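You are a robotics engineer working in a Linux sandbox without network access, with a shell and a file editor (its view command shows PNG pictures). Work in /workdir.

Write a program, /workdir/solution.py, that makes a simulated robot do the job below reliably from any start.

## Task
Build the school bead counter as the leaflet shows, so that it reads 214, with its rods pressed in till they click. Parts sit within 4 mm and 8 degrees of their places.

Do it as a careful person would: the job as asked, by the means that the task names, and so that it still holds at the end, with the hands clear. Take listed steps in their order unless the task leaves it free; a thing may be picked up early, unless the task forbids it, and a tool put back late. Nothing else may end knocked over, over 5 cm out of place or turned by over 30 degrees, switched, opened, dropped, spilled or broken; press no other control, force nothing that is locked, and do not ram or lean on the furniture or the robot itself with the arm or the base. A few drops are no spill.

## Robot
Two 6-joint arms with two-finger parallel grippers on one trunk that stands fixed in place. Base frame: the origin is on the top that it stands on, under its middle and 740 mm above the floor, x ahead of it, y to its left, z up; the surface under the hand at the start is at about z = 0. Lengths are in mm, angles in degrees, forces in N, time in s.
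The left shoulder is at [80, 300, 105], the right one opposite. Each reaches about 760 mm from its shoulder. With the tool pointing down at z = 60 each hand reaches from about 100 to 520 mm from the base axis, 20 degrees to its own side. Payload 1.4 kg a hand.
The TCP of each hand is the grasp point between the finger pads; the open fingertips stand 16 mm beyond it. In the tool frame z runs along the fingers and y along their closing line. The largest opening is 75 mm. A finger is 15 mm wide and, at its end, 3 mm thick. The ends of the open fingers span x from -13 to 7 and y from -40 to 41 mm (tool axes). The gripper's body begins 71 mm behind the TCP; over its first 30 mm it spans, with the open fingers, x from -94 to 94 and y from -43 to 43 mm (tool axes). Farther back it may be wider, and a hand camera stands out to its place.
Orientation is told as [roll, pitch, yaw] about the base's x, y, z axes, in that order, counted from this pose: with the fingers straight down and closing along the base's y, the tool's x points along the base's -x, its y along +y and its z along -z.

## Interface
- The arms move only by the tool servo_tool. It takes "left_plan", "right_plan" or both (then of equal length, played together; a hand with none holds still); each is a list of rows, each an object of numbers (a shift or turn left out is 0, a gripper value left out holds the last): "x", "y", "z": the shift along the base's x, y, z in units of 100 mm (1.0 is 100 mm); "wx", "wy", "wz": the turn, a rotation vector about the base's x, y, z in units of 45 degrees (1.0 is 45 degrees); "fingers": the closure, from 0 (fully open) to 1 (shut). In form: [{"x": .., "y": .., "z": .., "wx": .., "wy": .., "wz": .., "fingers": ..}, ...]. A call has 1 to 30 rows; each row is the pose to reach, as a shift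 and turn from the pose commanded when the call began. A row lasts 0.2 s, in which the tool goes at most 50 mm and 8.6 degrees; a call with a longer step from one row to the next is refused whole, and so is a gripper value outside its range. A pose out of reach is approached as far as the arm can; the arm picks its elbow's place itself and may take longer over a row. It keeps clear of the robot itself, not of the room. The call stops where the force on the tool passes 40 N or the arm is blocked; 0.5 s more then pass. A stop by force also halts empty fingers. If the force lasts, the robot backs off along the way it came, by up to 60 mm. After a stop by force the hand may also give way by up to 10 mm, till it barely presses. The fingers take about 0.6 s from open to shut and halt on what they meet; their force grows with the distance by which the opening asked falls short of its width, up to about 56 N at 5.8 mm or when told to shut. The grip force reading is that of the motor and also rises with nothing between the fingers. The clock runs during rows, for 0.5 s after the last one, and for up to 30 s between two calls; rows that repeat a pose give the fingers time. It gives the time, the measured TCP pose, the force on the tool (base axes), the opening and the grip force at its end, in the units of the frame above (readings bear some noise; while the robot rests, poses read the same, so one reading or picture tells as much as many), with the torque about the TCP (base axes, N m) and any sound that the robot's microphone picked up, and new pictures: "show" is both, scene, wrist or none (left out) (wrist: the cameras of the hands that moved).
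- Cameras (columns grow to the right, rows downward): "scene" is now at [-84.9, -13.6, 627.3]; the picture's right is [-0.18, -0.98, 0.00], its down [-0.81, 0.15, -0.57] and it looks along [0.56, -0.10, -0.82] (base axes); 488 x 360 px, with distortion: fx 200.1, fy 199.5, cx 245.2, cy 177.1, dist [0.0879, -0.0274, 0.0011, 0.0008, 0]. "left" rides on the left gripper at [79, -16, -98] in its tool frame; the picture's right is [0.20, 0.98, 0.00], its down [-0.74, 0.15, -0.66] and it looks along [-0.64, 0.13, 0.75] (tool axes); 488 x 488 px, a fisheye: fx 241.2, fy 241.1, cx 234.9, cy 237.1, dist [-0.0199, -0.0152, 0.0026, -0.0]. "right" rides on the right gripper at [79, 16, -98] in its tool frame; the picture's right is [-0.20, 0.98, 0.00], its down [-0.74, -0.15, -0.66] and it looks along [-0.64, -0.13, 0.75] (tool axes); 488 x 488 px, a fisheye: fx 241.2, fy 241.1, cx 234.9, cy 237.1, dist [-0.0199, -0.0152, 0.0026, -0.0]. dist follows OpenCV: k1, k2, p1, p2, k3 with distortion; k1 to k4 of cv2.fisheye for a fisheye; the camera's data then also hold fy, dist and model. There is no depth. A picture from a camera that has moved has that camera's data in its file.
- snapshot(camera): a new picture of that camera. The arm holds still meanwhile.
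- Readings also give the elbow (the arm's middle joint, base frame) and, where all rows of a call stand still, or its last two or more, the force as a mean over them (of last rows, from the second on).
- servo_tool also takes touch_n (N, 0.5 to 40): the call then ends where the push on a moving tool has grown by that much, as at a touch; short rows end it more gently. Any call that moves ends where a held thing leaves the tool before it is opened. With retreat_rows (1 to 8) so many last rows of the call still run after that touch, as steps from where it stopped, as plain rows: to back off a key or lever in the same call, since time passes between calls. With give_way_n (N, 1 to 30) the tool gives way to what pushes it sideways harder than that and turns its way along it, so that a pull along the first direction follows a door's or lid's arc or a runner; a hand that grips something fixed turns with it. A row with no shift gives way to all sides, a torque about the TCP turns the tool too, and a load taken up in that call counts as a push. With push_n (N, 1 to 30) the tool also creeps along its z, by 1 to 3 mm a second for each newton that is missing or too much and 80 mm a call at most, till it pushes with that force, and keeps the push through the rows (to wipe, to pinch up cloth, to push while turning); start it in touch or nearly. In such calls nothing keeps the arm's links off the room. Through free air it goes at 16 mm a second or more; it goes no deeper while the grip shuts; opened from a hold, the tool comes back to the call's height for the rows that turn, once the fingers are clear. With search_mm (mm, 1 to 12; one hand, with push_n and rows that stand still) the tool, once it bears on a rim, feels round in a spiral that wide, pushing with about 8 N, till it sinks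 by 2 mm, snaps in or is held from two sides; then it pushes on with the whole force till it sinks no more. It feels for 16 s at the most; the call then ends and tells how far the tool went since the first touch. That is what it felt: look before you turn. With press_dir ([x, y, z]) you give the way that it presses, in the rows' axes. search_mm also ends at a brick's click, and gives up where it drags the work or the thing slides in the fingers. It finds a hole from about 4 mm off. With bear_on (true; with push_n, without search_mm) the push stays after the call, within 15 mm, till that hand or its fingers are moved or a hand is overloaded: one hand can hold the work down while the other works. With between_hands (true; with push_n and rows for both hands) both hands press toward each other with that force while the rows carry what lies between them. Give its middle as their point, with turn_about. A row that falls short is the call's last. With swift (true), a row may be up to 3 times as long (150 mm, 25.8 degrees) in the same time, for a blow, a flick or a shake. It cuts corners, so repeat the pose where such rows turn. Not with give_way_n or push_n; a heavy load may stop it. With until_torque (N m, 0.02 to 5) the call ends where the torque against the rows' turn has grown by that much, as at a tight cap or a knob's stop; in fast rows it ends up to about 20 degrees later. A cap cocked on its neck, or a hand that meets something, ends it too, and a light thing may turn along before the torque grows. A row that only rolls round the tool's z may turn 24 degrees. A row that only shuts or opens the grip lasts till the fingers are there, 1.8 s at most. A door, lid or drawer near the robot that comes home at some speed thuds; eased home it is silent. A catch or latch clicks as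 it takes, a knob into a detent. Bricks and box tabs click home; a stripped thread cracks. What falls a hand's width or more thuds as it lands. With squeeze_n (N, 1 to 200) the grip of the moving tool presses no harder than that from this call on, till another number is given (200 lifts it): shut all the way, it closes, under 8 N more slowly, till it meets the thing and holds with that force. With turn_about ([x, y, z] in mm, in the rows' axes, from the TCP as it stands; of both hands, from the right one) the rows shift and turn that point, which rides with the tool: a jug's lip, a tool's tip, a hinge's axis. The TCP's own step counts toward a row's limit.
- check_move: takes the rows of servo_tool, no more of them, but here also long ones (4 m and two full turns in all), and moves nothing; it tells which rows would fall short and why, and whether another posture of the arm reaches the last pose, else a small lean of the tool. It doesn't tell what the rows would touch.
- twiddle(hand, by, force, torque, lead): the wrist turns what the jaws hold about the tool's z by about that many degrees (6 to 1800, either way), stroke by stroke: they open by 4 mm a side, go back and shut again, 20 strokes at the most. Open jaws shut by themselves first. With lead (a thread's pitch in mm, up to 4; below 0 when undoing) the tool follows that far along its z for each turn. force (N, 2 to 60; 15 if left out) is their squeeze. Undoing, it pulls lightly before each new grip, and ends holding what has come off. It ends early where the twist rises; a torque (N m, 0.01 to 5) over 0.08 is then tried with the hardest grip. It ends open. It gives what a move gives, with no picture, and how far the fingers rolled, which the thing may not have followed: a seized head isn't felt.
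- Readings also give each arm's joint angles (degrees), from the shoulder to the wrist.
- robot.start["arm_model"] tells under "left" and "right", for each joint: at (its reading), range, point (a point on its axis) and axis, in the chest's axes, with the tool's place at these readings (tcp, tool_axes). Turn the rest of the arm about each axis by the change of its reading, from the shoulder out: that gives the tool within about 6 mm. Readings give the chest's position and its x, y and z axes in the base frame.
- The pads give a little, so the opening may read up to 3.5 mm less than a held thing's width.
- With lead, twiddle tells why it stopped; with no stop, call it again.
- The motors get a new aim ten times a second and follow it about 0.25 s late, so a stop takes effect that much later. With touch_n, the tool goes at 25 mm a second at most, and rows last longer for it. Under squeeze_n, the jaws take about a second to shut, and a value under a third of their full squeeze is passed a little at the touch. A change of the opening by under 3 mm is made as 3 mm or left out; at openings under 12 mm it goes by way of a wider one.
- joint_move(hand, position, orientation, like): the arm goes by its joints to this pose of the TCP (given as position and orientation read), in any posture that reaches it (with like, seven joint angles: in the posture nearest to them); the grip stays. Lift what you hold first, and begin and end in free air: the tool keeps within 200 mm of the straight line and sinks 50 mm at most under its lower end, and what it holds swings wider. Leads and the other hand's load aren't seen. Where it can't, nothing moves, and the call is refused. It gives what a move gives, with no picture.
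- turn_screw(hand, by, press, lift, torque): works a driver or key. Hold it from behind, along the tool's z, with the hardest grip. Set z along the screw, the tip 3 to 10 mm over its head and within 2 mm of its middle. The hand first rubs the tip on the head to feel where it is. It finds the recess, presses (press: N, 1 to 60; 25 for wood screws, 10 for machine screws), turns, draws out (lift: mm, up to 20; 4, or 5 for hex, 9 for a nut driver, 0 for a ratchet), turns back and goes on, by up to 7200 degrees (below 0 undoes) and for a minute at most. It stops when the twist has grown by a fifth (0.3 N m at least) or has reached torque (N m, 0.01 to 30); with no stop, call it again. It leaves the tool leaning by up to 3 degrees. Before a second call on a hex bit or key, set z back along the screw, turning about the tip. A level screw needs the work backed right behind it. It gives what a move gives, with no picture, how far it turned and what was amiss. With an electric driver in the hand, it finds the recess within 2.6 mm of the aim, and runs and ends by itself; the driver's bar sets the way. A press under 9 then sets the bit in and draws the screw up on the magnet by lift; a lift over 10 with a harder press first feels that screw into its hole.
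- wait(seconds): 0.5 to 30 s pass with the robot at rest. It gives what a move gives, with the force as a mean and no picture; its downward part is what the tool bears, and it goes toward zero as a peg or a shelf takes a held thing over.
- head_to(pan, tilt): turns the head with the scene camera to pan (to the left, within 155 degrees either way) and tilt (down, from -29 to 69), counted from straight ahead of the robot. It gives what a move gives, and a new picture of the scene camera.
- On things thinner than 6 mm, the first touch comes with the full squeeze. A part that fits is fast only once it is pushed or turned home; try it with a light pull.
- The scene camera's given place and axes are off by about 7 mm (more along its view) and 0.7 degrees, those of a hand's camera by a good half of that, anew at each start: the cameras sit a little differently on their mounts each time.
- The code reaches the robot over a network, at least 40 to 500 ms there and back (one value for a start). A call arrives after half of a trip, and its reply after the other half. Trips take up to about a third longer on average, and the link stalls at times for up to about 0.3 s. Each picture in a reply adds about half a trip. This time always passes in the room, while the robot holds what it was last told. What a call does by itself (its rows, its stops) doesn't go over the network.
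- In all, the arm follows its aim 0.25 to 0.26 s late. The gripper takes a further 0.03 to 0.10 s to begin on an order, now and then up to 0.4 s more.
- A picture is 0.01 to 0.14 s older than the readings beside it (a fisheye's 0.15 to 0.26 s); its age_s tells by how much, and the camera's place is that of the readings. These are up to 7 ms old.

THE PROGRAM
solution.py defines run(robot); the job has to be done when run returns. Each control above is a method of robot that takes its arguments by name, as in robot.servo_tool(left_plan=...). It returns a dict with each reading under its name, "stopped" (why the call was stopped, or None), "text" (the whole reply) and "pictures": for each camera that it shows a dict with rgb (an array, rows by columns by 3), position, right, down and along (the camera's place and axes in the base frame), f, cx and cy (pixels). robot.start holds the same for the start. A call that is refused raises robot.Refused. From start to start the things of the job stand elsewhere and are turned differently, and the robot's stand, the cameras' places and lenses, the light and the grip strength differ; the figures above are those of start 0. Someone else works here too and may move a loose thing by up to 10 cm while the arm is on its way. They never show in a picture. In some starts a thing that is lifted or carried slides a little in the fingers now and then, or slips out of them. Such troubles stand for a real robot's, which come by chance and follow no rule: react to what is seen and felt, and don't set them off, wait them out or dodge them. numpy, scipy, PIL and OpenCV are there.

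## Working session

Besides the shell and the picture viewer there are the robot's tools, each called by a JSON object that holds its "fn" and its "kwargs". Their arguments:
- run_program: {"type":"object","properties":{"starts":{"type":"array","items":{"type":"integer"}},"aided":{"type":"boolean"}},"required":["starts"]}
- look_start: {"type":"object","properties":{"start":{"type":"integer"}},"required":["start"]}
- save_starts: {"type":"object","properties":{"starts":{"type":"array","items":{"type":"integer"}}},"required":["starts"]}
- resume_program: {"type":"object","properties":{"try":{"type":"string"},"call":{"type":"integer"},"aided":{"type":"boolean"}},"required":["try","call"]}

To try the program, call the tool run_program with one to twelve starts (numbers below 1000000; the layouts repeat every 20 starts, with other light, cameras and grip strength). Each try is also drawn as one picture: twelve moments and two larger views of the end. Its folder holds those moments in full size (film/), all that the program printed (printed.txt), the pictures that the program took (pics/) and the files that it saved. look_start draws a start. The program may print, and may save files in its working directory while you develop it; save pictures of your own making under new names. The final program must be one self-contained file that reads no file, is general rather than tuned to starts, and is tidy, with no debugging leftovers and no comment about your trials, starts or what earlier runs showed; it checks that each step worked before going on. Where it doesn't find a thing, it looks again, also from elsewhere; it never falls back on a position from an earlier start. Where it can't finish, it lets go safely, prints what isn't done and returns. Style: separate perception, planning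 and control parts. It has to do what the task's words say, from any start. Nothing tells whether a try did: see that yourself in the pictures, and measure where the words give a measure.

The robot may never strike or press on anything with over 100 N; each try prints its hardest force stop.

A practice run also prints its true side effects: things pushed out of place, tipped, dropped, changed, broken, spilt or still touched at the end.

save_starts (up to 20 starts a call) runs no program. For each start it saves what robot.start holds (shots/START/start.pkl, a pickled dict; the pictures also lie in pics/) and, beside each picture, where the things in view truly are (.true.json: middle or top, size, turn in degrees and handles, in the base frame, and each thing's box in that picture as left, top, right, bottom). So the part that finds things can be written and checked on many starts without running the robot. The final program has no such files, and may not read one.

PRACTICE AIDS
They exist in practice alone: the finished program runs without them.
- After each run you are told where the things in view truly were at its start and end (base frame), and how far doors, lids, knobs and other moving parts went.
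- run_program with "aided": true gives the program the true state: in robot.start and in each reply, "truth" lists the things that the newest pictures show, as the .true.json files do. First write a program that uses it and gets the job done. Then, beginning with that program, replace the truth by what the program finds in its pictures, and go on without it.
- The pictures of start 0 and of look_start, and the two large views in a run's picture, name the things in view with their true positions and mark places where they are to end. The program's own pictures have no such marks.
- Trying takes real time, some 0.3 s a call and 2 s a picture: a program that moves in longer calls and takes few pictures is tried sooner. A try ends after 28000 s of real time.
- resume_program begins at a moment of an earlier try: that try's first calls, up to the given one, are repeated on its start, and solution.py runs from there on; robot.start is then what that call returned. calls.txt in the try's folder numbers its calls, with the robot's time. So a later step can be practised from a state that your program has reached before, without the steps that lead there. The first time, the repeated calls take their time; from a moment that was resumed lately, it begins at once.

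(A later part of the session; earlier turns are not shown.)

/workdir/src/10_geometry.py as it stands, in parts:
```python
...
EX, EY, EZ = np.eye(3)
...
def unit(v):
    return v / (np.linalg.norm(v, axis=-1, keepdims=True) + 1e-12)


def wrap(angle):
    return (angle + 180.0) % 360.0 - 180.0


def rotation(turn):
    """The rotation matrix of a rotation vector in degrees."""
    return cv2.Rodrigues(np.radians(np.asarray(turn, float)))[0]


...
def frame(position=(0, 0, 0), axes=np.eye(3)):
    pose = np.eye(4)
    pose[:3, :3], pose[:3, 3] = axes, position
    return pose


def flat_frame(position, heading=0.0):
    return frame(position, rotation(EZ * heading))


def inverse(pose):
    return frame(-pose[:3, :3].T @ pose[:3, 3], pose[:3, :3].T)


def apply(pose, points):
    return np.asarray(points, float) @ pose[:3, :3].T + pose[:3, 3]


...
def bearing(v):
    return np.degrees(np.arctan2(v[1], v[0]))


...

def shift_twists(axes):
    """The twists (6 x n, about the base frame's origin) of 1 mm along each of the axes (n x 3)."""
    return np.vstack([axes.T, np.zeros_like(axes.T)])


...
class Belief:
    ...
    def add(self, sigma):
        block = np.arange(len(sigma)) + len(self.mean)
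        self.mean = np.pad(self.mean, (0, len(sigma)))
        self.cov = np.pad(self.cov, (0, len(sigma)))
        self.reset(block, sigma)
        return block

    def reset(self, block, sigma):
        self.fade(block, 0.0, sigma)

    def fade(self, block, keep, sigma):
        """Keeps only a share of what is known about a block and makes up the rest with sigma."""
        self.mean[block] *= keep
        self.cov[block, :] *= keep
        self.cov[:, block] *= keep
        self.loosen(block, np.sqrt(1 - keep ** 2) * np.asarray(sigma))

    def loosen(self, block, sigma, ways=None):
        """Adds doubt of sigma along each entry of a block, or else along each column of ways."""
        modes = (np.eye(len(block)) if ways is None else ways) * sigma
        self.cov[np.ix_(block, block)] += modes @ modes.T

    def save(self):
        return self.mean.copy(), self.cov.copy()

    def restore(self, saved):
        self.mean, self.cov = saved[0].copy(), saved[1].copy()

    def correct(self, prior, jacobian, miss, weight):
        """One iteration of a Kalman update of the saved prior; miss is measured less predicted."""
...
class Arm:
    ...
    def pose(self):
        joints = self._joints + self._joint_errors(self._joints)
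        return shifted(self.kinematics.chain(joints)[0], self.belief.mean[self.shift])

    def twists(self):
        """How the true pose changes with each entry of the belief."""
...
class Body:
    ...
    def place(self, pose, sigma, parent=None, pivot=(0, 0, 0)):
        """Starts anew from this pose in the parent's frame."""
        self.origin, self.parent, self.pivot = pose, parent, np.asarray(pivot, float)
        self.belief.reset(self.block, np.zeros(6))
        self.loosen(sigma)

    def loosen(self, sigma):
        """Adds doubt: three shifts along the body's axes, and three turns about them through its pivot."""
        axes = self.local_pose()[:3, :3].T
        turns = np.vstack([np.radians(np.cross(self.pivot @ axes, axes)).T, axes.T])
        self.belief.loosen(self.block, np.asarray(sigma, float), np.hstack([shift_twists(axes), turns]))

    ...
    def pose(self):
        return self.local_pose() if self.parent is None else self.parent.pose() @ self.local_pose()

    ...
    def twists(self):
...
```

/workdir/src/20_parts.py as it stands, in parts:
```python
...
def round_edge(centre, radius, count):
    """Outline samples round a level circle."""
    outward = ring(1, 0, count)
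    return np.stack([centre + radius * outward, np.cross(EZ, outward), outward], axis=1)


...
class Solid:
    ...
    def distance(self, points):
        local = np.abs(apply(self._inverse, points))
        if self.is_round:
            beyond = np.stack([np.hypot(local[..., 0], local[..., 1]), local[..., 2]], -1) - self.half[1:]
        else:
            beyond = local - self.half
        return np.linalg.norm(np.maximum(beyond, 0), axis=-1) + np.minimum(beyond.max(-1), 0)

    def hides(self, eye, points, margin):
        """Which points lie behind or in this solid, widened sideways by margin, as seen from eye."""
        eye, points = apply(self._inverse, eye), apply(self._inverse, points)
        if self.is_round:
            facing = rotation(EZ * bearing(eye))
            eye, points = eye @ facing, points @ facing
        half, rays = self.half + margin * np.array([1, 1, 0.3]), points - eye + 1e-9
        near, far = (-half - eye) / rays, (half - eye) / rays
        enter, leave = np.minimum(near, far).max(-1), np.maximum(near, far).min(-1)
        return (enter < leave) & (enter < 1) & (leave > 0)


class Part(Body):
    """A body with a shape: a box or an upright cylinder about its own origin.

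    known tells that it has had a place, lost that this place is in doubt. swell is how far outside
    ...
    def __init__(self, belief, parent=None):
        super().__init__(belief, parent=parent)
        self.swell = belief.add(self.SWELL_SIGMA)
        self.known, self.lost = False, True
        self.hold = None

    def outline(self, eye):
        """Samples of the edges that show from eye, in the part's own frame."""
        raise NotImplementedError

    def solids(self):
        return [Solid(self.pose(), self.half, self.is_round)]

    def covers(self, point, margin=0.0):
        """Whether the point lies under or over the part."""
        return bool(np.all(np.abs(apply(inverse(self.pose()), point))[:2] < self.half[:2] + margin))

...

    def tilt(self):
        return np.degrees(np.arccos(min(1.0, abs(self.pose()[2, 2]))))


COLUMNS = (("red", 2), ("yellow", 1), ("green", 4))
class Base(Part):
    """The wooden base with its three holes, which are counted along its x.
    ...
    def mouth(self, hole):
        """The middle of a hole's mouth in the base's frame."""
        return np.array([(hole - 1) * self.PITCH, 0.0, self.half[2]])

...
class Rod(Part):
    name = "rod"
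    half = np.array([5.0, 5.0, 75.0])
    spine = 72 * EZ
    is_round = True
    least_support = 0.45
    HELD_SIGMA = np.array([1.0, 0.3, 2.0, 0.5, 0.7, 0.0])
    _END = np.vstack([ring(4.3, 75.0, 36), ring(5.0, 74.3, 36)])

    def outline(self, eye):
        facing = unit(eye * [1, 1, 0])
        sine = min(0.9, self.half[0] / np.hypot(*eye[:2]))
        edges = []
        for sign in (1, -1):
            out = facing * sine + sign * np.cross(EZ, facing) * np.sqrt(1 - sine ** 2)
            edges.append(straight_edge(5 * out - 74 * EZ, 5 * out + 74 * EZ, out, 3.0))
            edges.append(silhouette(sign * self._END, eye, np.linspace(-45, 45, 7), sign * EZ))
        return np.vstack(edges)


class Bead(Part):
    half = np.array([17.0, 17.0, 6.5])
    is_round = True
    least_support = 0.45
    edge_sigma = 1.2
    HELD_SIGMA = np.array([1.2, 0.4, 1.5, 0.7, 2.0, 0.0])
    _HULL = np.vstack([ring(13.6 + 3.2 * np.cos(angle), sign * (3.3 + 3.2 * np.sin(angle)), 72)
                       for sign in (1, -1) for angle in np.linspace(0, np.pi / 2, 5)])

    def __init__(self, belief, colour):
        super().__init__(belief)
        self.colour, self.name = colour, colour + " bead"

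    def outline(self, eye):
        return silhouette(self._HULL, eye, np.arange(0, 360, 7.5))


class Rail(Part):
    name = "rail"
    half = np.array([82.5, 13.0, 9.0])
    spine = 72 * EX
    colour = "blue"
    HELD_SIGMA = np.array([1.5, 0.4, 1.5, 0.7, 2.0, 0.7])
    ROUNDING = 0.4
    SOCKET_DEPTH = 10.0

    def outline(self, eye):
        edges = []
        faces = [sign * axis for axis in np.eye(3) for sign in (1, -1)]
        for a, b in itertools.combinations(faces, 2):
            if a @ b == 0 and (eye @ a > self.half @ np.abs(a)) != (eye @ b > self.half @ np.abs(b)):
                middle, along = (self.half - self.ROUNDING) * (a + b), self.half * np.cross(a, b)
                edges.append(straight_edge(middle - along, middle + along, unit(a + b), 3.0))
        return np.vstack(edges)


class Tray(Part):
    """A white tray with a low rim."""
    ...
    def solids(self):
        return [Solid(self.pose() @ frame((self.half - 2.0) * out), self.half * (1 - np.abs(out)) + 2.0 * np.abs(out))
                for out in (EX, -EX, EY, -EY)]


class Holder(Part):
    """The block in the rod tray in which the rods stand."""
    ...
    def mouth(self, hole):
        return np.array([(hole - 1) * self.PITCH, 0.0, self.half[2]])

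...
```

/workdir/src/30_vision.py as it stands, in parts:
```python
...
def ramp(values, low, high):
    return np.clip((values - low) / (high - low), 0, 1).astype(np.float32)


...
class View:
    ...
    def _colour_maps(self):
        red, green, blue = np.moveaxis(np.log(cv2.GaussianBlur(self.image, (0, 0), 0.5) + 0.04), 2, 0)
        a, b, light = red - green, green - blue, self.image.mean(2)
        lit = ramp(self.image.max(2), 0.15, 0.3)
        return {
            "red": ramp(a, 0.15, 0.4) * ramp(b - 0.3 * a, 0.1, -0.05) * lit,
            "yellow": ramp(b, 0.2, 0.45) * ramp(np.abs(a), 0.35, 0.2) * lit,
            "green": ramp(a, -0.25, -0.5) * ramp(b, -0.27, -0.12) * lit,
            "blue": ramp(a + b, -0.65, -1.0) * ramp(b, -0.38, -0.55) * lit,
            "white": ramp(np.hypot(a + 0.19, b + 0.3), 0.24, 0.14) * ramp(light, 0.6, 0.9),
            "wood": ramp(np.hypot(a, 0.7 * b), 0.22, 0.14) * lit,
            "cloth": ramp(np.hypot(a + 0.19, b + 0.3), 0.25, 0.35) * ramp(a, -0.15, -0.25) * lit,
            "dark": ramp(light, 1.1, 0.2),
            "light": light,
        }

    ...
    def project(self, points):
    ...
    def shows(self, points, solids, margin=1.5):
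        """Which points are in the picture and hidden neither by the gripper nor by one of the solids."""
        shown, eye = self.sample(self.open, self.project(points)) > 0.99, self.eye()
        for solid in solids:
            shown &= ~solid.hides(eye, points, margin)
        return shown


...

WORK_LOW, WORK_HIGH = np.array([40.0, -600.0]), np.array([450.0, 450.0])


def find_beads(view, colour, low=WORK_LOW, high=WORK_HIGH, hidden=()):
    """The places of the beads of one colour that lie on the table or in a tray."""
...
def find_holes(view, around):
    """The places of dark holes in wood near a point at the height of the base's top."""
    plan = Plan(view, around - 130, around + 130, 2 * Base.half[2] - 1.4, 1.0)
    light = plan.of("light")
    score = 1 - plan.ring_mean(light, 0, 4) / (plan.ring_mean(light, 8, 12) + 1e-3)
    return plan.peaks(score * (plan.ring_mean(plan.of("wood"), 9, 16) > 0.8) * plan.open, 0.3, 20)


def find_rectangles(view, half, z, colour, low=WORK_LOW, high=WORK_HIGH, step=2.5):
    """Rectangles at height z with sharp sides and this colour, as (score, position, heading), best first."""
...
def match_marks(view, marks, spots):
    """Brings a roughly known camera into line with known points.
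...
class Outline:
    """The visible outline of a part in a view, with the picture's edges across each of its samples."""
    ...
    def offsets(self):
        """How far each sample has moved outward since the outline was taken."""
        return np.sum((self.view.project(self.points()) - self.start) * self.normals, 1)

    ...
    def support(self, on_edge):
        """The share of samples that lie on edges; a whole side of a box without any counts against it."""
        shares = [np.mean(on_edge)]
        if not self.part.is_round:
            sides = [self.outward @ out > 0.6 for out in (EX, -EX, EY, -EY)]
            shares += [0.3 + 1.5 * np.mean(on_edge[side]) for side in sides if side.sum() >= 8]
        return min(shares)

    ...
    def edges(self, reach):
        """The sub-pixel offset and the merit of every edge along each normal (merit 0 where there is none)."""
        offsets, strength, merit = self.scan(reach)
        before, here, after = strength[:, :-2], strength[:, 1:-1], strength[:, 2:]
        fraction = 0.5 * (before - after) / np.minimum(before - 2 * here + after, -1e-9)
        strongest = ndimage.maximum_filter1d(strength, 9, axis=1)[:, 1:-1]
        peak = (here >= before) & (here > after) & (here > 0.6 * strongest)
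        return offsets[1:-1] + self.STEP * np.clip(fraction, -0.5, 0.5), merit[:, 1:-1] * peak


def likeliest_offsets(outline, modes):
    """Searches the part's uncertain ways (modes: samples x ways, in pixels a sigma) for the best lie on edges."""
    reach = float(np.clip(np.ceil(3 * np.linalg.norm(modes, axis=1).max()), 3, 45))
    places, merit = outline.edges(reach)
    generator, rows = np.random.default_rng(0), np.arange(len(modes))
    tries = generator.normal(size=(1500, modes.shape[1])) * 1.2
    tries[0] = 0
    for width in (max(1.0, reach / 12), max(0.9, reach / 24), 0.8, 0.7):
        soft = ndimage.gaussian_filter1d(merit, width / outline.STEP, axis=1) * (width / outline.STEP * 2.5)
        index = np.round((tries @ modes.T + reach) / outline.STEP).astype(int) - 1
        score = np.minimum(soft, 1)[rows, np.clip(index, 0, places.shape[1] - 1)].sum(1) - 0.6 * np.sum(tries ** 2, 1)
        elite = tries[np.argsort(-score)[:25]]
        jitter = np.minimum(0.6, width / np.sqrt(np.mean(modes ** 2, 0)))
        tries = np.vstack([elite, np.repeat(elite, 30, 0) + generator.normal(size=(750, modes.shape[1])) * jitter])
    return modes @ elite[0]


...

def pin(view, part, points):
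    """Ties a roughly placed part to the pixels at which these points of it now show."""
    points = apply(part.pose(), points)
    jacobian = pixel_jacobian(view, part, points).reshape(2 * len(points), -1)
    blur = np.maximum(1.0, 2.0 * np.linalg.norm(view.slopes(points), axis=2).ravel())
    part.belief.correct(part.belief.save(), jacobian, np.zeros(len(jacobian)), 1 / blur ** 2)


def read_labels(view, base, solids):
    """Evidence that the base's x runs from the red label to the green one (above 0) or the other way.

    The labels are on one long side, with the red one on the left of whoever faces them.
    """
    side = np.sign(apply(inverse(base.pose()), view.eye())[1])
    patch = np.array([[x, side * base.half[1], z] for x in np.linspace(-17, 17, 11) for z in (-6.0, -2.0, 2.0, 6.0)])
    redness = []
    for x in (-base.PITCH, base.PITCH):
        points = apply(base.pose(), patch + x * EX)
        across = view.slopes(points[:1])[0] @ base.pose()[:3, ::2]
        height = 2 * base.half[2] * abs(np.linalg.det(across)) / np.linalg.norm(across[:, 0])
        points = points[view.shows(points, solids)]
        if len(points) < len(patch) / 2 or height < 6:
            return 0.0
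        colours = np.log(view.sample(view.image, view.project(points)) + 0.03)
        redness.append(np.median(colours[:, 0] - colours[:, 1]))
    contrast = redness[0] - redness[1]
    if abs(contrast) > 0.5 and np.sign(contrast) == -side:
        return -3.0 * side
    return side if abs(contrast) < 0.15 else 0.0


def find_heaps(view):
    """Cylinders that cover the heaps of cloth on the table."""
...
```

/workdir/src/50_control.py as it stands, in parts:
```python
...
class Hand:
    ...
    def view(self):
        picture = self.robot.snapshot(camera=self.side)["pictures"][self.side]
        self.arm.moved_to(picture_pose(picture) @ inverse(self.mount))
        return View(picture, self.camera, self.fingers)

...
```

View /workdir/view/a.png

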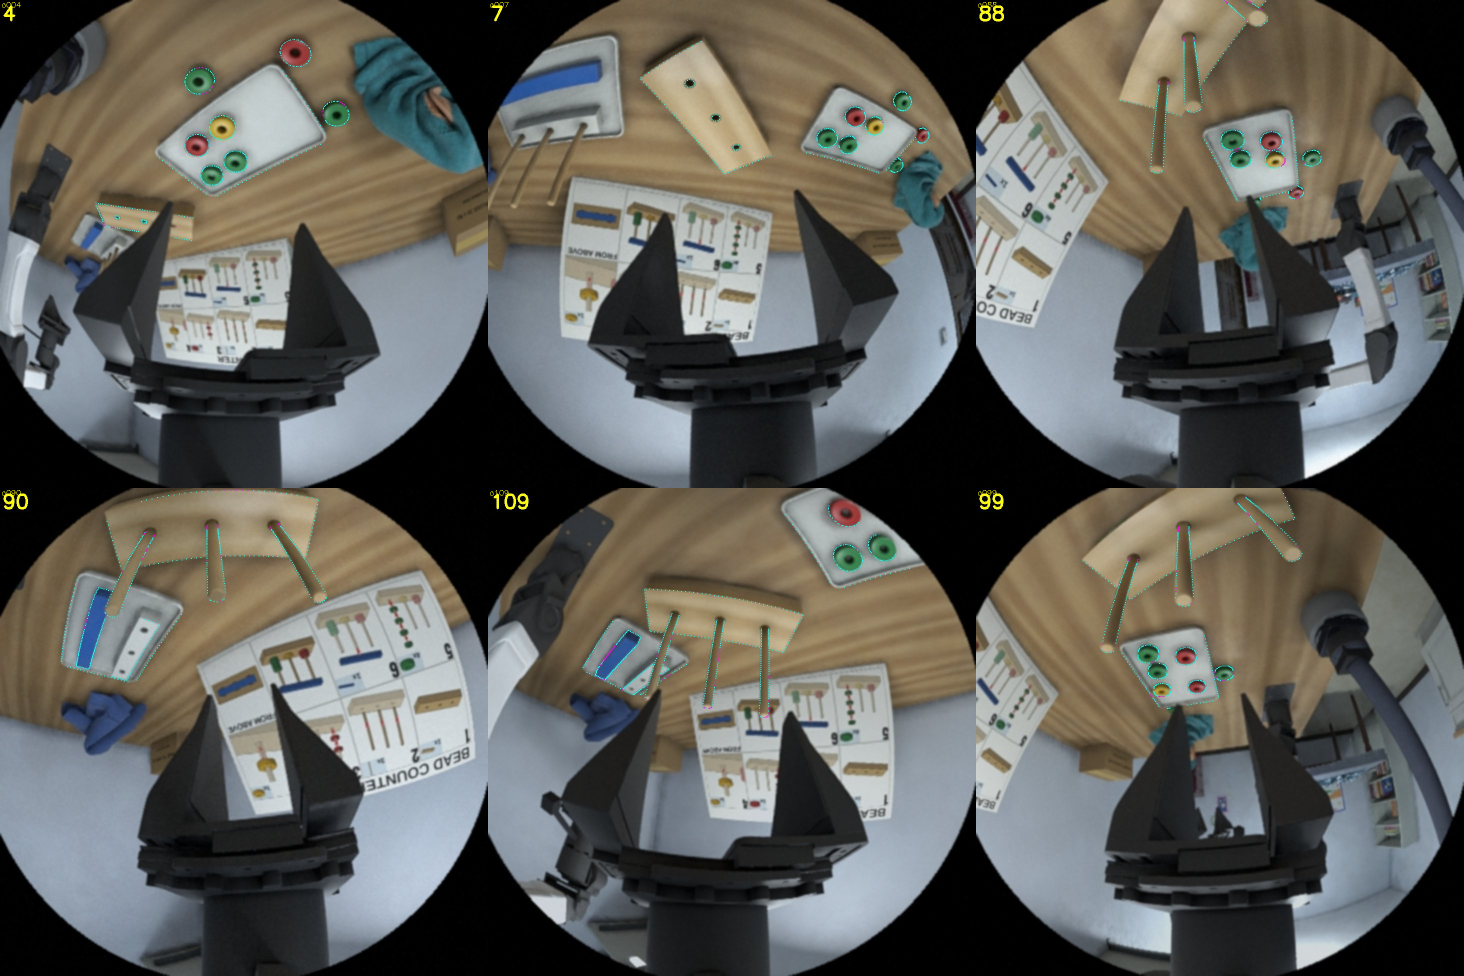

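```bash
cd /workdir && cp -r src src_v1 && python3 - <<'E'
def sub(path,old,new,count=1):
    s=open(path).read();assert old in s,(path,old);open(path,'w').write(s.replace(old,new,count))
p='src/10_geometry.py'
sub(p,'''        self.reset(block, sigma)
        return block

    def reset(self, block, sigma):
        self.fade(block, 0.0, sigma)
''','''        self.loosen(block, sigma)
        return block
''')
sub(p,'''    def save(self):
        return self.mean.copy()''','''    def freeze(self, block):
        """Takes the present values of a block as exact."""
        self.correct(self.save(), np.eye(len(self.mean))[block], np.zeros(len(block)), np.full(len(block), 1e6))

    def save(self):
        return self.mean.copy()''')
sub(p,"self.belief.reset(self.block, np.zeros(6))","self.belief.fade(self.block, 0.0, np.zeros(6))")
sub(p,'''def shift_twists(axes):''','''def motions(twists, point):
    """How a point moves with each of the twists: 3 x n."""
    return twists[:3] + np.cross(twists[3:].T, point).T


def shift_twists(axes):''')

p='src/20_parts.py'
sub(p,'''        if self.is_round:
            facing = rotation(EZ * bearing(eye))
            eye, points = eye @ facing, points @ facing
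        half, rays = self.half + margin * np.array([1, 1, 0.3]), points - eye + 1e-9
        near, far = (-half - eye) / rays, (half - eye) / rays
        enter, leave = np.minimum(near, far).max(-1), np.maximum(near, far).min(-1)
''','''        half, rays = self.half + margin * np.array([1, 1, 0.3]), points - eye + 1e-9
        near, far = (-half - eye) / rays, (half - eye) / rays
        enter, leave = np.minimum(near, far).max(-1), np.maximum(near, far).min(-1)
        if self.is_round:
            square = np.sum(rays[..., :2] ** 2, -1)
            nearest = -(rays[..., :2] @ eye[:2]) / square
            chord = np.sqrt(np.maximum(nearest ** 2 + (half[0] ** 2 - eye[:2] @ eye[:2]) / square, 0))
            enter, leave = np.maximum(enter, nearest - chord), np.minimum(leave, nearest + chord)
''')
sub(p,'''        self.known, self.lost = False, True
        self.hold = None
''','''        self.known, self.lost = False, True

    def root(self):
        """The part that this one stands in or on, or else this part itself."""
        return self.parent.root() if isinstance(self.parent, Part) else self
''')
sub(p,'''    def tilt(self):
        return np.degrees(np.arccos(min(1.0, abs(self.pose()[2, 2]))))
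''','''    def underside(self):
        return apply(self.pose(), -self.half[2] * EZ)
''')
sub(p,'''    def outline(self, eye):
        holes = [round_edge(''','''    def place_for(self, part, hole=1):
        """Where the middle of a further rod, bead or rail belongs, in the base's frame."""
        if isinstance(part, Bead):
            return self.mouth(hole) + (2 * len(self.stacks[hole]) + 1) * part.half[2] * EZ
        foot = self.mouth(hole) - self.HOLE_DEPTH * EZ
        return foot + (part.half[2] if isinstance(part, Rod) else 2 * Rod.half[2] + part.half[2] - part.SOCKET_DEPTH) * EZ

    def attach(self, part, hole):
        part.place(frame(self.place_for(part, hole)), part.SEATED_SIGMA, self, -part.half[2] * EZ)
        if isinstance(part, Bead):
            self.stacks[hole].append(part)
        elif isinstance(part, Rod):
            self.rods[hole] = part

    def detach(self, part):
        self.rods = [None if rod is part else rod for rod in self.rods]
        self.stacks = [[bead for bead in stack if bead is not part] for stack in self.stacks]

    def outline(self, eye):
        holes = [round_edge(''')
sub(p,'''    HELD_SIGMA = np.array([1.0, 0.3, 2.0, 0.5, 0.7, 0.0])
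''','''    HELD_SIGMA = np.array([0.8, 0.3, 1.5, 0.5, 0.7, 0.0])
    SEATED_SIGMA = np.array([0.2, 0.2, 0.3, 0.7, 0.7, 0.0])
''')
sub(p,'''    HELD_SIGMA = np.array([1.2, 0.4, 1.5, 0.7, 2.0, 0.0])
''','''    HELD_SIGMA = np.array([1.2, 0.4, 1.5, 0.7, 2.0, 0.0])
    SEATED_SIGMA = np.array([0.8, 0.8, 0.5, 0.5, 0.5, 0.0])
''')
sub(p,'''    ROUNDING = 0.4
''','''    SEATED_SIGMA = np.array([2.0, 2.0, 3.0, 1.5, 2.0, 1.0])
    ROUNDING = 0.4
''')

p='src/30_vision.py'
s=open(p).read()
a=s.index('def likeliest_offsets');b=s.index('def pin(view')
s=s[:a]+'''def likeliest_offsets(outlines, modes):
    """Searches the uncertain ways of outlines (modes: samples x ways, in pixels a sigma) for the best lie on edges."""
    reach, step = float(np.clip(np.ceil(3 * np.linalg.norm(modes, axis=1).max()), 3, 45)), Outline.STEP
    merit = np.vstack([outline.edges(reach)[1] for outline in outlines])
    generator, rows = np.random.default_rng(0), np.arange(len(modes))
    tries = generator.normal(size=(1500, modes.shape[1])) * 1.2
    tries[0] = 0
    for width in (max(1.0, reach / 12), max(0.9, reach / 24), 0.8, 0.7):
        soft = np.minimum(ndimage.gaussian_filter1d(merit, width / step, axis=1) * (width / step * 2.5), 1)
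        index = np.clip(np.round((tries @ modes.T + reach) / step).astype(int) - 1, 0, merit.shape[1] - 1)
        elite = tries[np.argsort(0.6 * np.sum(tries ** 2, 1) - soft[rows, index].sum(1))[:25]]
        jitter = np.minimum(0.6, width / np.sqrt(np.mean(modes ** 2, 0)))
        tries = np.vstack([elite, np.repeat(elite, 30, 0) + generator.normal(size=(750, modes.shape[1])) * jitter])
    return modes @ elite[0]


def fit_parts(view, parts, screens=lambda part: ((), ())):
    """Fits the outlines of a part and of what it carries to a view, and updates the belief.

    screens gives the solids that may hide a part, and those against which it has no edge. Returns
    the support of each part that shows enough of itself; that of the first one stands for all
    together, and the belief changes only where it is high enough.
    """
    def trace():
        return [outline for outline in (Outline(view, part, *screens(part)) for part in parts) if len(outline.local) > 3]

    lead, belief, outlines = parts[0], parts[0].belief, trace()
    if sum(len(outline.local) for outline in outlines) < LEAST_SAMPLES:
        return {}
    before = belief.save()
    for outline in outlines:
        belief.fade(outline.part.swell, 0.7, outline.part.SWELL_SIGMA)
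    prior, jacobian = belief.save(), np.vstack([outline.jacobian() for outline in outlines])
    values, vectors = np.linalg.eigh(jacobian @ belief.cov @ jacobian.T)
    if values[-1] > len(values) * 0.5 ** 2:
        modes = (vectors * np.sqrt(np.maximum(values, 1e-9)))[:, -5 - min(len(outlines), 4):]
        belief.correct(prior, jacobian, likeliest_offsets(outlines, modes), np.full(len(modes), 0.5))
    for width in (2.0, 1.2, 0.8):
        outlines = trace()
        if not outlines:
            belief.restore(before)
            return {}
        edges = [outline.edges(5.0) for outline in outlines]
        for _ in range(3):
            matches = [outline.match(*found, width) for outline, found in zip(outlines, edges)]
            miss, weight, on_edge = zip(*matches)
            belief.correct(prior, np.vstack([outline.jacobian() for outline in outlines]), np.hstack(miss), np.hstack(weight))
    supports = {outline.part: outline.support(hits) for outline, hits in zip(outlines, on_edge) if len(hits) >= LEAST_SAMPLES - 3}
    supports[lead] = min(supports.get(lead, 1.0), np.mean(np.hstack(on_edge)) + 0.05 * (len(outlines) > 1))
    if supports[lead] < lead.least_support:
        belief.restore(before)
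    return supports


'''+s[b:]
s=s.replace('''        return offsets[1:-1] + self.STEP * np.clip(fraction, -0.5, 0.5), merit[:, 1:-1] * peak
''','''        return offsets[1:-1] + self.STEP * np.clip(fraction, -0.5, 0.5), merit[:, 1:-1] * peak

    def match(self, places, merit, width):
        """For each sample the way to its likeliest edge, the weight of that way, and whether it lies on the edge."""
        miss, rows = places - self.offsets()[:, None], np.arange(len(places))
        best = np.argmax(merit * np.exp(-0.5 * (miss / (1.5 * width)) ** 2), 1)
        miss, merit = miss[rows, best], merit[rows, best]
        weight = merit / (1 + (miss / width) ** 2) ** 2 / self.part.edge_sigma ** 2
        return miss, weight, (np.abs(miss) < np.maximum(1.0, 0.6 * self.scale)) & (merit > 0.25)
''')
s=s.replace('''WORK_LOW, WORK_HIGH = np.array([40.0, -600.0]), np.array([450.0, 450.0])
''','''WORK_LOW, WORK_HIGH = np.array([40.0, -600.0]), np.array([450.0, 450.0])
LEAST_SAMPLES = 14
''')
s=s.replace("    return side if abs(contrast) < 0.15 else 0.0","    return side * (2.0 if height > 9 else 1.0) if abs(contrast) < 0.15 else 0.0")
s=s.replace('''            "cloth": ramp(np.hypot(a + 0.19, b + 0.3), 0.25, 0.35) * ramp(a, -0.15, -0.25) * lit,
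''','''            "cloth": ramp(np.hypot(a + 0.19, b + 0.3), 0.25, 0.35) * ramp(a, -0.15, -0.25) * lit,
''')
open(p,'w').write(s)
E
cat > src/35_scene.py <<'E'


class Scene:
    """Keeps track of the parts: fits them anew in each view, and searches for those that aren't in their place."""
    DRIFT = np.array([0.3, 0.3, 0.0, 0.0, 0.0, 0.15])
    NUDGE = np.array([6.0, 6.0, 0.0, 0.0, 0.0, 3.0])
    ANYWHERE = np.array([40.0, 40.0, 0.0, 0.0, 0.0, 8.0])
    SWAY = np.array([0.0, 0.0, 0.0, 0.08, 0.08, 0.0])
    SLIDE = np.array([4.0, 0.3, 6.0, 0.3, 7.0, 0.0])
    SIGHT = 480.0
    GIVE = 0.8

    def __init__(self, belief):
        self.belief = belief
        self.base, self.rail, self.holder = Base(belief), Rail(belief), Holder(belief)
        self.bead_tray, self.rod_tray = Tray(belief, "bead tray", 215, 130), Tray(belief, "rod tray", 210, 155)
        self.rods = [Rod(belief) for _ in range(3)]
        self.beads = [Bead(belief, colour) for colour, count in COLUMNS for _ in range(count)]
        self.parts = [self.base, self.bead_tray, self.rod_tray, self.holder, self.rail] + self.rods + self.beads
        self.heaps = []

    # ---- What is known

    def obstacles(self, *left_out):
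        """The solids of all that stands on the table."""
        standing = [part for part in self.parts if part.known and not isinstance(part.parent, Arm)]
        return self.heaps + [solid for part in standing if part not in left_out for solid in part.solids()]

    def screens(self, part):
        """The solids that may hide a part, and those against which its edges don't show."""
        others = [other for other in self.parts if other is not part and other.known and not other.root().lost]
        alike = [other for other in others if isinstance(other, Bead) and other.colour == part.colour]
        return tuple([solid for other in group for solid in other.solids()] for group in (others, alike))

    def floor(self, point):
        """The height at which a small thing rests at this point."""
        for part, height in ((self.base, 2 * Base.half[2]), (self.bead_tray, Tray.FLOOR), (self.rod_tray, Tray.FLOOR)):
            if part.known and part.covers(point):
                return height
        return 0.0

    def loose_beads(self, colour):
        return [bead for bead in self.beads if bead.colour == colour and bead.parent is not self.base]

    # ---- What the hands have done and felt

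    def grasped(self, arm, part):
        """The arm has shut its fingers on the part, which lines the part up with the pads."""
        local = inverse(arm.pose()) @ part.pose()
        point = np.clip(inverse(local)[:3, 3], -part.spine, part.spine)
        up = unit(local[:3, 2] * [1, 0, 1])
        across = EY if part.is_round else EY * np.sign(local[1, 1])
        axes = np.column_stack([np.cross(across, up), across, up])
        self.base.detach(part)
        part.place(frame(apply(local, point) * [1, 0, 1] - axes @ point, axes), part.HELD_SIGMA, arm, point)
        arm.load = part

    def _felt(self, part, seat, axes, expected):
        """The held part lies at this distance from its seat along each of the axes."""
        miss = expected - axes @ (part.underside() + part.half[2] * EZ - seat.pose()[:3, 3])
        jacobian = axes @ motions(part.twists() - seat.body.twists(), part.underside())
        self.belief.correct(self.belief.save(), jacobian, miss, np.full(len(axes), 0.7 ** -2))

    def _swayed(self, seat):
        """The rods have some play in their holes: those that were touched may lean anew."""
        for rod in seat.rods():
            rod.place(rod.origin, rod.SEATED_SIGMA, self.base, rod.pivot)

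    def missed(self, part, seat):
        """The held part bears on the rim of its seat."""
        self._felt(part, seat, EZ[None], -self.GIVE)
        self._swayed(seat)

    def entered(self, part, seat):
        self._felt(part, seat, np.array([EX, EY]), 0.0)

    def seated(self, arm, seat):
        """The arm has let go of its part at the part's place in the counter."""
        part, arm.load = arm.load, None
        self._swayed(seat)
        self.base.attach(part, seat.hole)
        self.base.loosen(self.NUDGE / 4)
        part.lost = False

    def set_down(self, part, point, lost=False):
        """The part is neither held nor in the counter, but rests at about this point."""
        if isinstance(part.parent, Arm):
            part.parent.load = None
        self.base.detach(part)
        part.place(flat_frame([*point[:2], self.floor(point) + part.half[2]], part.heading()), self.NUDGE / 3)
        part.lost = lost

    # ---- Pictures of the head's camera

    def overview(self, view):
        """Takes rough places for the lost parts from a view of the whole table."""
        self._search_beads(view, WORK_LOW, WORK_HIGH)
        for part in (self.base, self.bead_tray, self.rod_tray, self.rail):
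            if part.lost and part.parent is None:
                self._search(view, part, WORK_LOW, WORK_HIGH)

    def first_overview(self, view):
        """Finds the base, the beads with their tray, and the heaps of cloth."""
        self.heaps = find_heaps(view)
        self._search(view, self.base, WORK_LOW, WORK_HIGH)
        spots = [point for colour, count in COLUMNS for point in find_beads(view, colour)[:count]]
        if spots:
            self._search(view, self.bead_tray, *self._region(np.median(spots, 0)))
        self._search_beads(view, WORK_LOW, WORK_HIGH)

    # ---- Pictures of the hands' cameras

    def calibrate(self, view):
        """Lines up a hand's camera with the holes and beads; returns whether enough of them matched."""
        marks = [(bead.colour, bead, np.zeros(3)) for bead in self.beads if not bead.lost]
        spots = [(colour, view.project(point)) for colour, _ in COLUMNS for point in find_beads(view, colour)]
        if not self.base.lost:
            marks += [("hole", self.base, self.base.mouth(hole) - 1.4 * EZ) for hole in range(3)]
            spots += [("hole", view.project(point)) for point in find_holes(view, self.base.position())]
        return len(marks) > 2 and match_marks(view, marks, spots) > 2

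    def anchor(self, arm):
        """Ties the frame of all poses to an arm: pictures can't tell a shift or turn of everything together."""
        self.belief.freeze(np.r_[arm.shift[:2], arm.offset[0]])

    def observe(self, view, wanted=(), around=None):
        """Fits the parts in sight and searches for lost ones, around a point or their last place.

        Returns the parts that the view confirms.
        """
        confirmed, load, roots = [], view.camera.parent.load, [part.root() for part in wanted]
        if load and self._track_held(view, load):
            confirmed.append(load)
        for rod in filter(None, self.base.rods):
            rod.loosen(self.SWAY)
        for part in self.parts:
            if part.parent is not None:
                continue
            in_sight = part.known and (part in roots or np.linalg.norm(part.position() - view.eye()) < self.SIGHT)
            found = self._track(view, part) if in_sight else None
            if found is not None:
                part.lost = not found
            sought = part in roots or (found == [] and part in (self.base, self.rod_tray, self.bead_tray))
            if part.lost and sought:
                found = self._search(view, part, *self._region(part.position() if around is None else around))
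            confirmed += found or []
            if found and part is self.rod_tray and not self.holder.known:
                self._find_holder(view)
        confirmed += self._search_beads(view, *self._region(view.eye(), self.SIGHT))
        if self.base in confirmed and not any(self.base.stacks):
            self.base.sense = np.clip(self.base.sense + read_labels(view, self.base, self.screens(self.base)[0]), -9, 9)
        return confirmed

    def _supports(self, view, part):
        carried = [other for other in self.parts if other.known and other is not part and other.root() is part]
        return fit_parts(view, [part] + carried, self.screens)

    def _fit(self, view, part):
        """Fits a part with what it carries; returns those whose outlines lie on edges, or None where too little shows."""
        supports = self._supports(view, part)
        if not supports:
            return None
        found = [other for other, support in supports.items() if support >= other.least_support]
        return found if part in found else []

    def _track(self, view, part):
        """Fits a part as lying where it lay, or else as having been nudged."""
        arm, position = view.camera.parent, part.position()
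        if isinstance(part, (Bead, Rail)) and abs(self.floor(position) + part.half[2] - position[2]) > 1:
            self.set_down(part, position, part.lost)
        for sigma, slack in ((self.DRIFT, 0.0), (self.NUDGE, 3.0)):
            saved = self.belief.save()
            part.loosen(sigma)
            self.belief.loosen(arm.slack, slack * arm.SLACK_SIGMA)
            found = self._fit(view, part)
            if found:
                return found
            self.belief.restore(saved)
            if found is None:
                break
        return found

    def _track_held(self, view, part):
        """Fits a held part as it last sat, or else as having slid and turned between the pads."""
        part.loosen(0.3 * part.HELD_SIGMA)
        saved = self.belief.save()
        steady = self._supports(view, part).get(part, 0.0)
        if steady < 0.85:
            fitted = self.belief.save()
            self.belief.restore(saved)
            part.loosen(self.SLIDE)
            if self._supports(view, part).get(part, 0.0) > max(steady + 0.1, 0.6):
                return True
            self.belief.restore(fitted)
        return steady >= part.least_support

    # ---- Searching

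    @staticmethod
    def _region(middle, reach=140.0):
        return np.clip(middle[:2] - reach, WORK_LOW, WORK_HIGH - 50), np.clip(middle[:2] + reach, WORK_LOW + 50, WORK_HIGH)

    def _adopt(self, view, part, point, heading):
        """Tries a place for a part whose middle shows at point; a hand's camera has to confirm it."""
        saved, earlier = self.belief.save(), (part.origin, part.parent, part.pivot)
        height = part.half[2] + (self.floor(point) if isinstance(part, (Bead, Rail)) else 0.0)
        sighted = height if part.is_round else height + part.half[2]
        point = view.eye() + (point - view.eye()) * (sighted - view.eye()[2]) / (point[2] - view.eye()[2])
        part.place(flat_frame([*point[:2], height], heading), self.ANYWHERE)
        pin(view, part, [np.zeros(3)] if part.is_round else [part.half * [sign, 0, 1] for sign in (1, -1)])
        part.lost = False
        found = [part] if view.fingers is None else self._fit(view, part)
        if found:
            part.known = True
            return found
        self.belief.restore(saved)
        part.origin, part.parent, part.pivot = earlier
        part.lost = True
        return []

    def _search(self, view, part, low, high):
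        """Searches a region for the base, a tray or the rail."""
        if part.is_round:
            return []
        others = [other for other in (self.base, self.bead_tray, self.rod_tray) if other is not part and not other.lost]
        top = 2 * part.half[2] + (Tray.FLOOR if part is self.rail else 0.0)
        for score, point, heading in find_rectangles(view, part.half, top, part.colour or "wood", low, high, 3.0)[:3]:
            if part.known and abs(wrap(heading - part.heading())) > 90:
                heading += 180
            taken = part is not self.rail and any(other.covers(point, 30) for other in others)
            found = self._adopt(view, part, point, heading) if score > 0.25 and not taken else []
            if found:
                return found
        return []

    def _search_beads(self, view, low, high):
        """Gives each lost bead a place of its colour that no other bead has; returns those beads."""
        found = []
        for colour, _ in COLUMNS:
            lost = [bead for bead in self.loose_beads(colour) if bead.lost and bead.parent is None]
            taken = [solid for part in self.beads + [self.base] if not part.lost for solid in part.solids()]
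            for point in find_beads(view, colour, low, high, taken) if lost else []:
                bead = min(lost, key=lambda bead: np.linalg.norm(bead.position() - point), default=None)
                if bead and self._adopt(view, bead, point, 0.0):
                    lost.remove(bead)
                    found.append(bead)
        return found

    def _find_holder(self, view):
        """Finds on which side of their tray the rods stand."""
        def fit(side):
            self.holder.place(frame([0, side * Holder.OFF_MIDDLE, Tray.FLOOR + Holder.half[2] - self.rod_tray.half[2]]),
                              [1.0, 1.0, 0.3, 0.0, 0.0, 0.5], self.rod_tray)
            for hole, rod in enumerate(self.rods):
                rod.place(frame(self.holder.mouth(hole) + (Rod.half[2] - Holder.HOLE_DEPTH) * EZ),
                          [0.4, 0.4, 0.3, 0.8, 0.8, 0.0], self.holder, -Rod.half * EZ)
            return fit_parts(view, [self.holder] + self.rods, self.screens).get(self.holder, 0.0)

        saved, supports = self.belief.save(), {}
        for side in (1, -1):
            supports[side] = fit(side)
            self.belief.restore(saved)
        side = max(supports, key=supports.get)
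        if supports[side] > max(0.6, supports[-side] + 0.15):
            fit(side)
            for part in [self.holder] + self.rods:
                part.known, part.lost = True, False
E
grep -h " lag " runs/009_start{2,4,5,7,8,10,11,13}/trace.txt | awk '{print $4}' | sort -n | tail -5
```

```text
9.3
10.4
```

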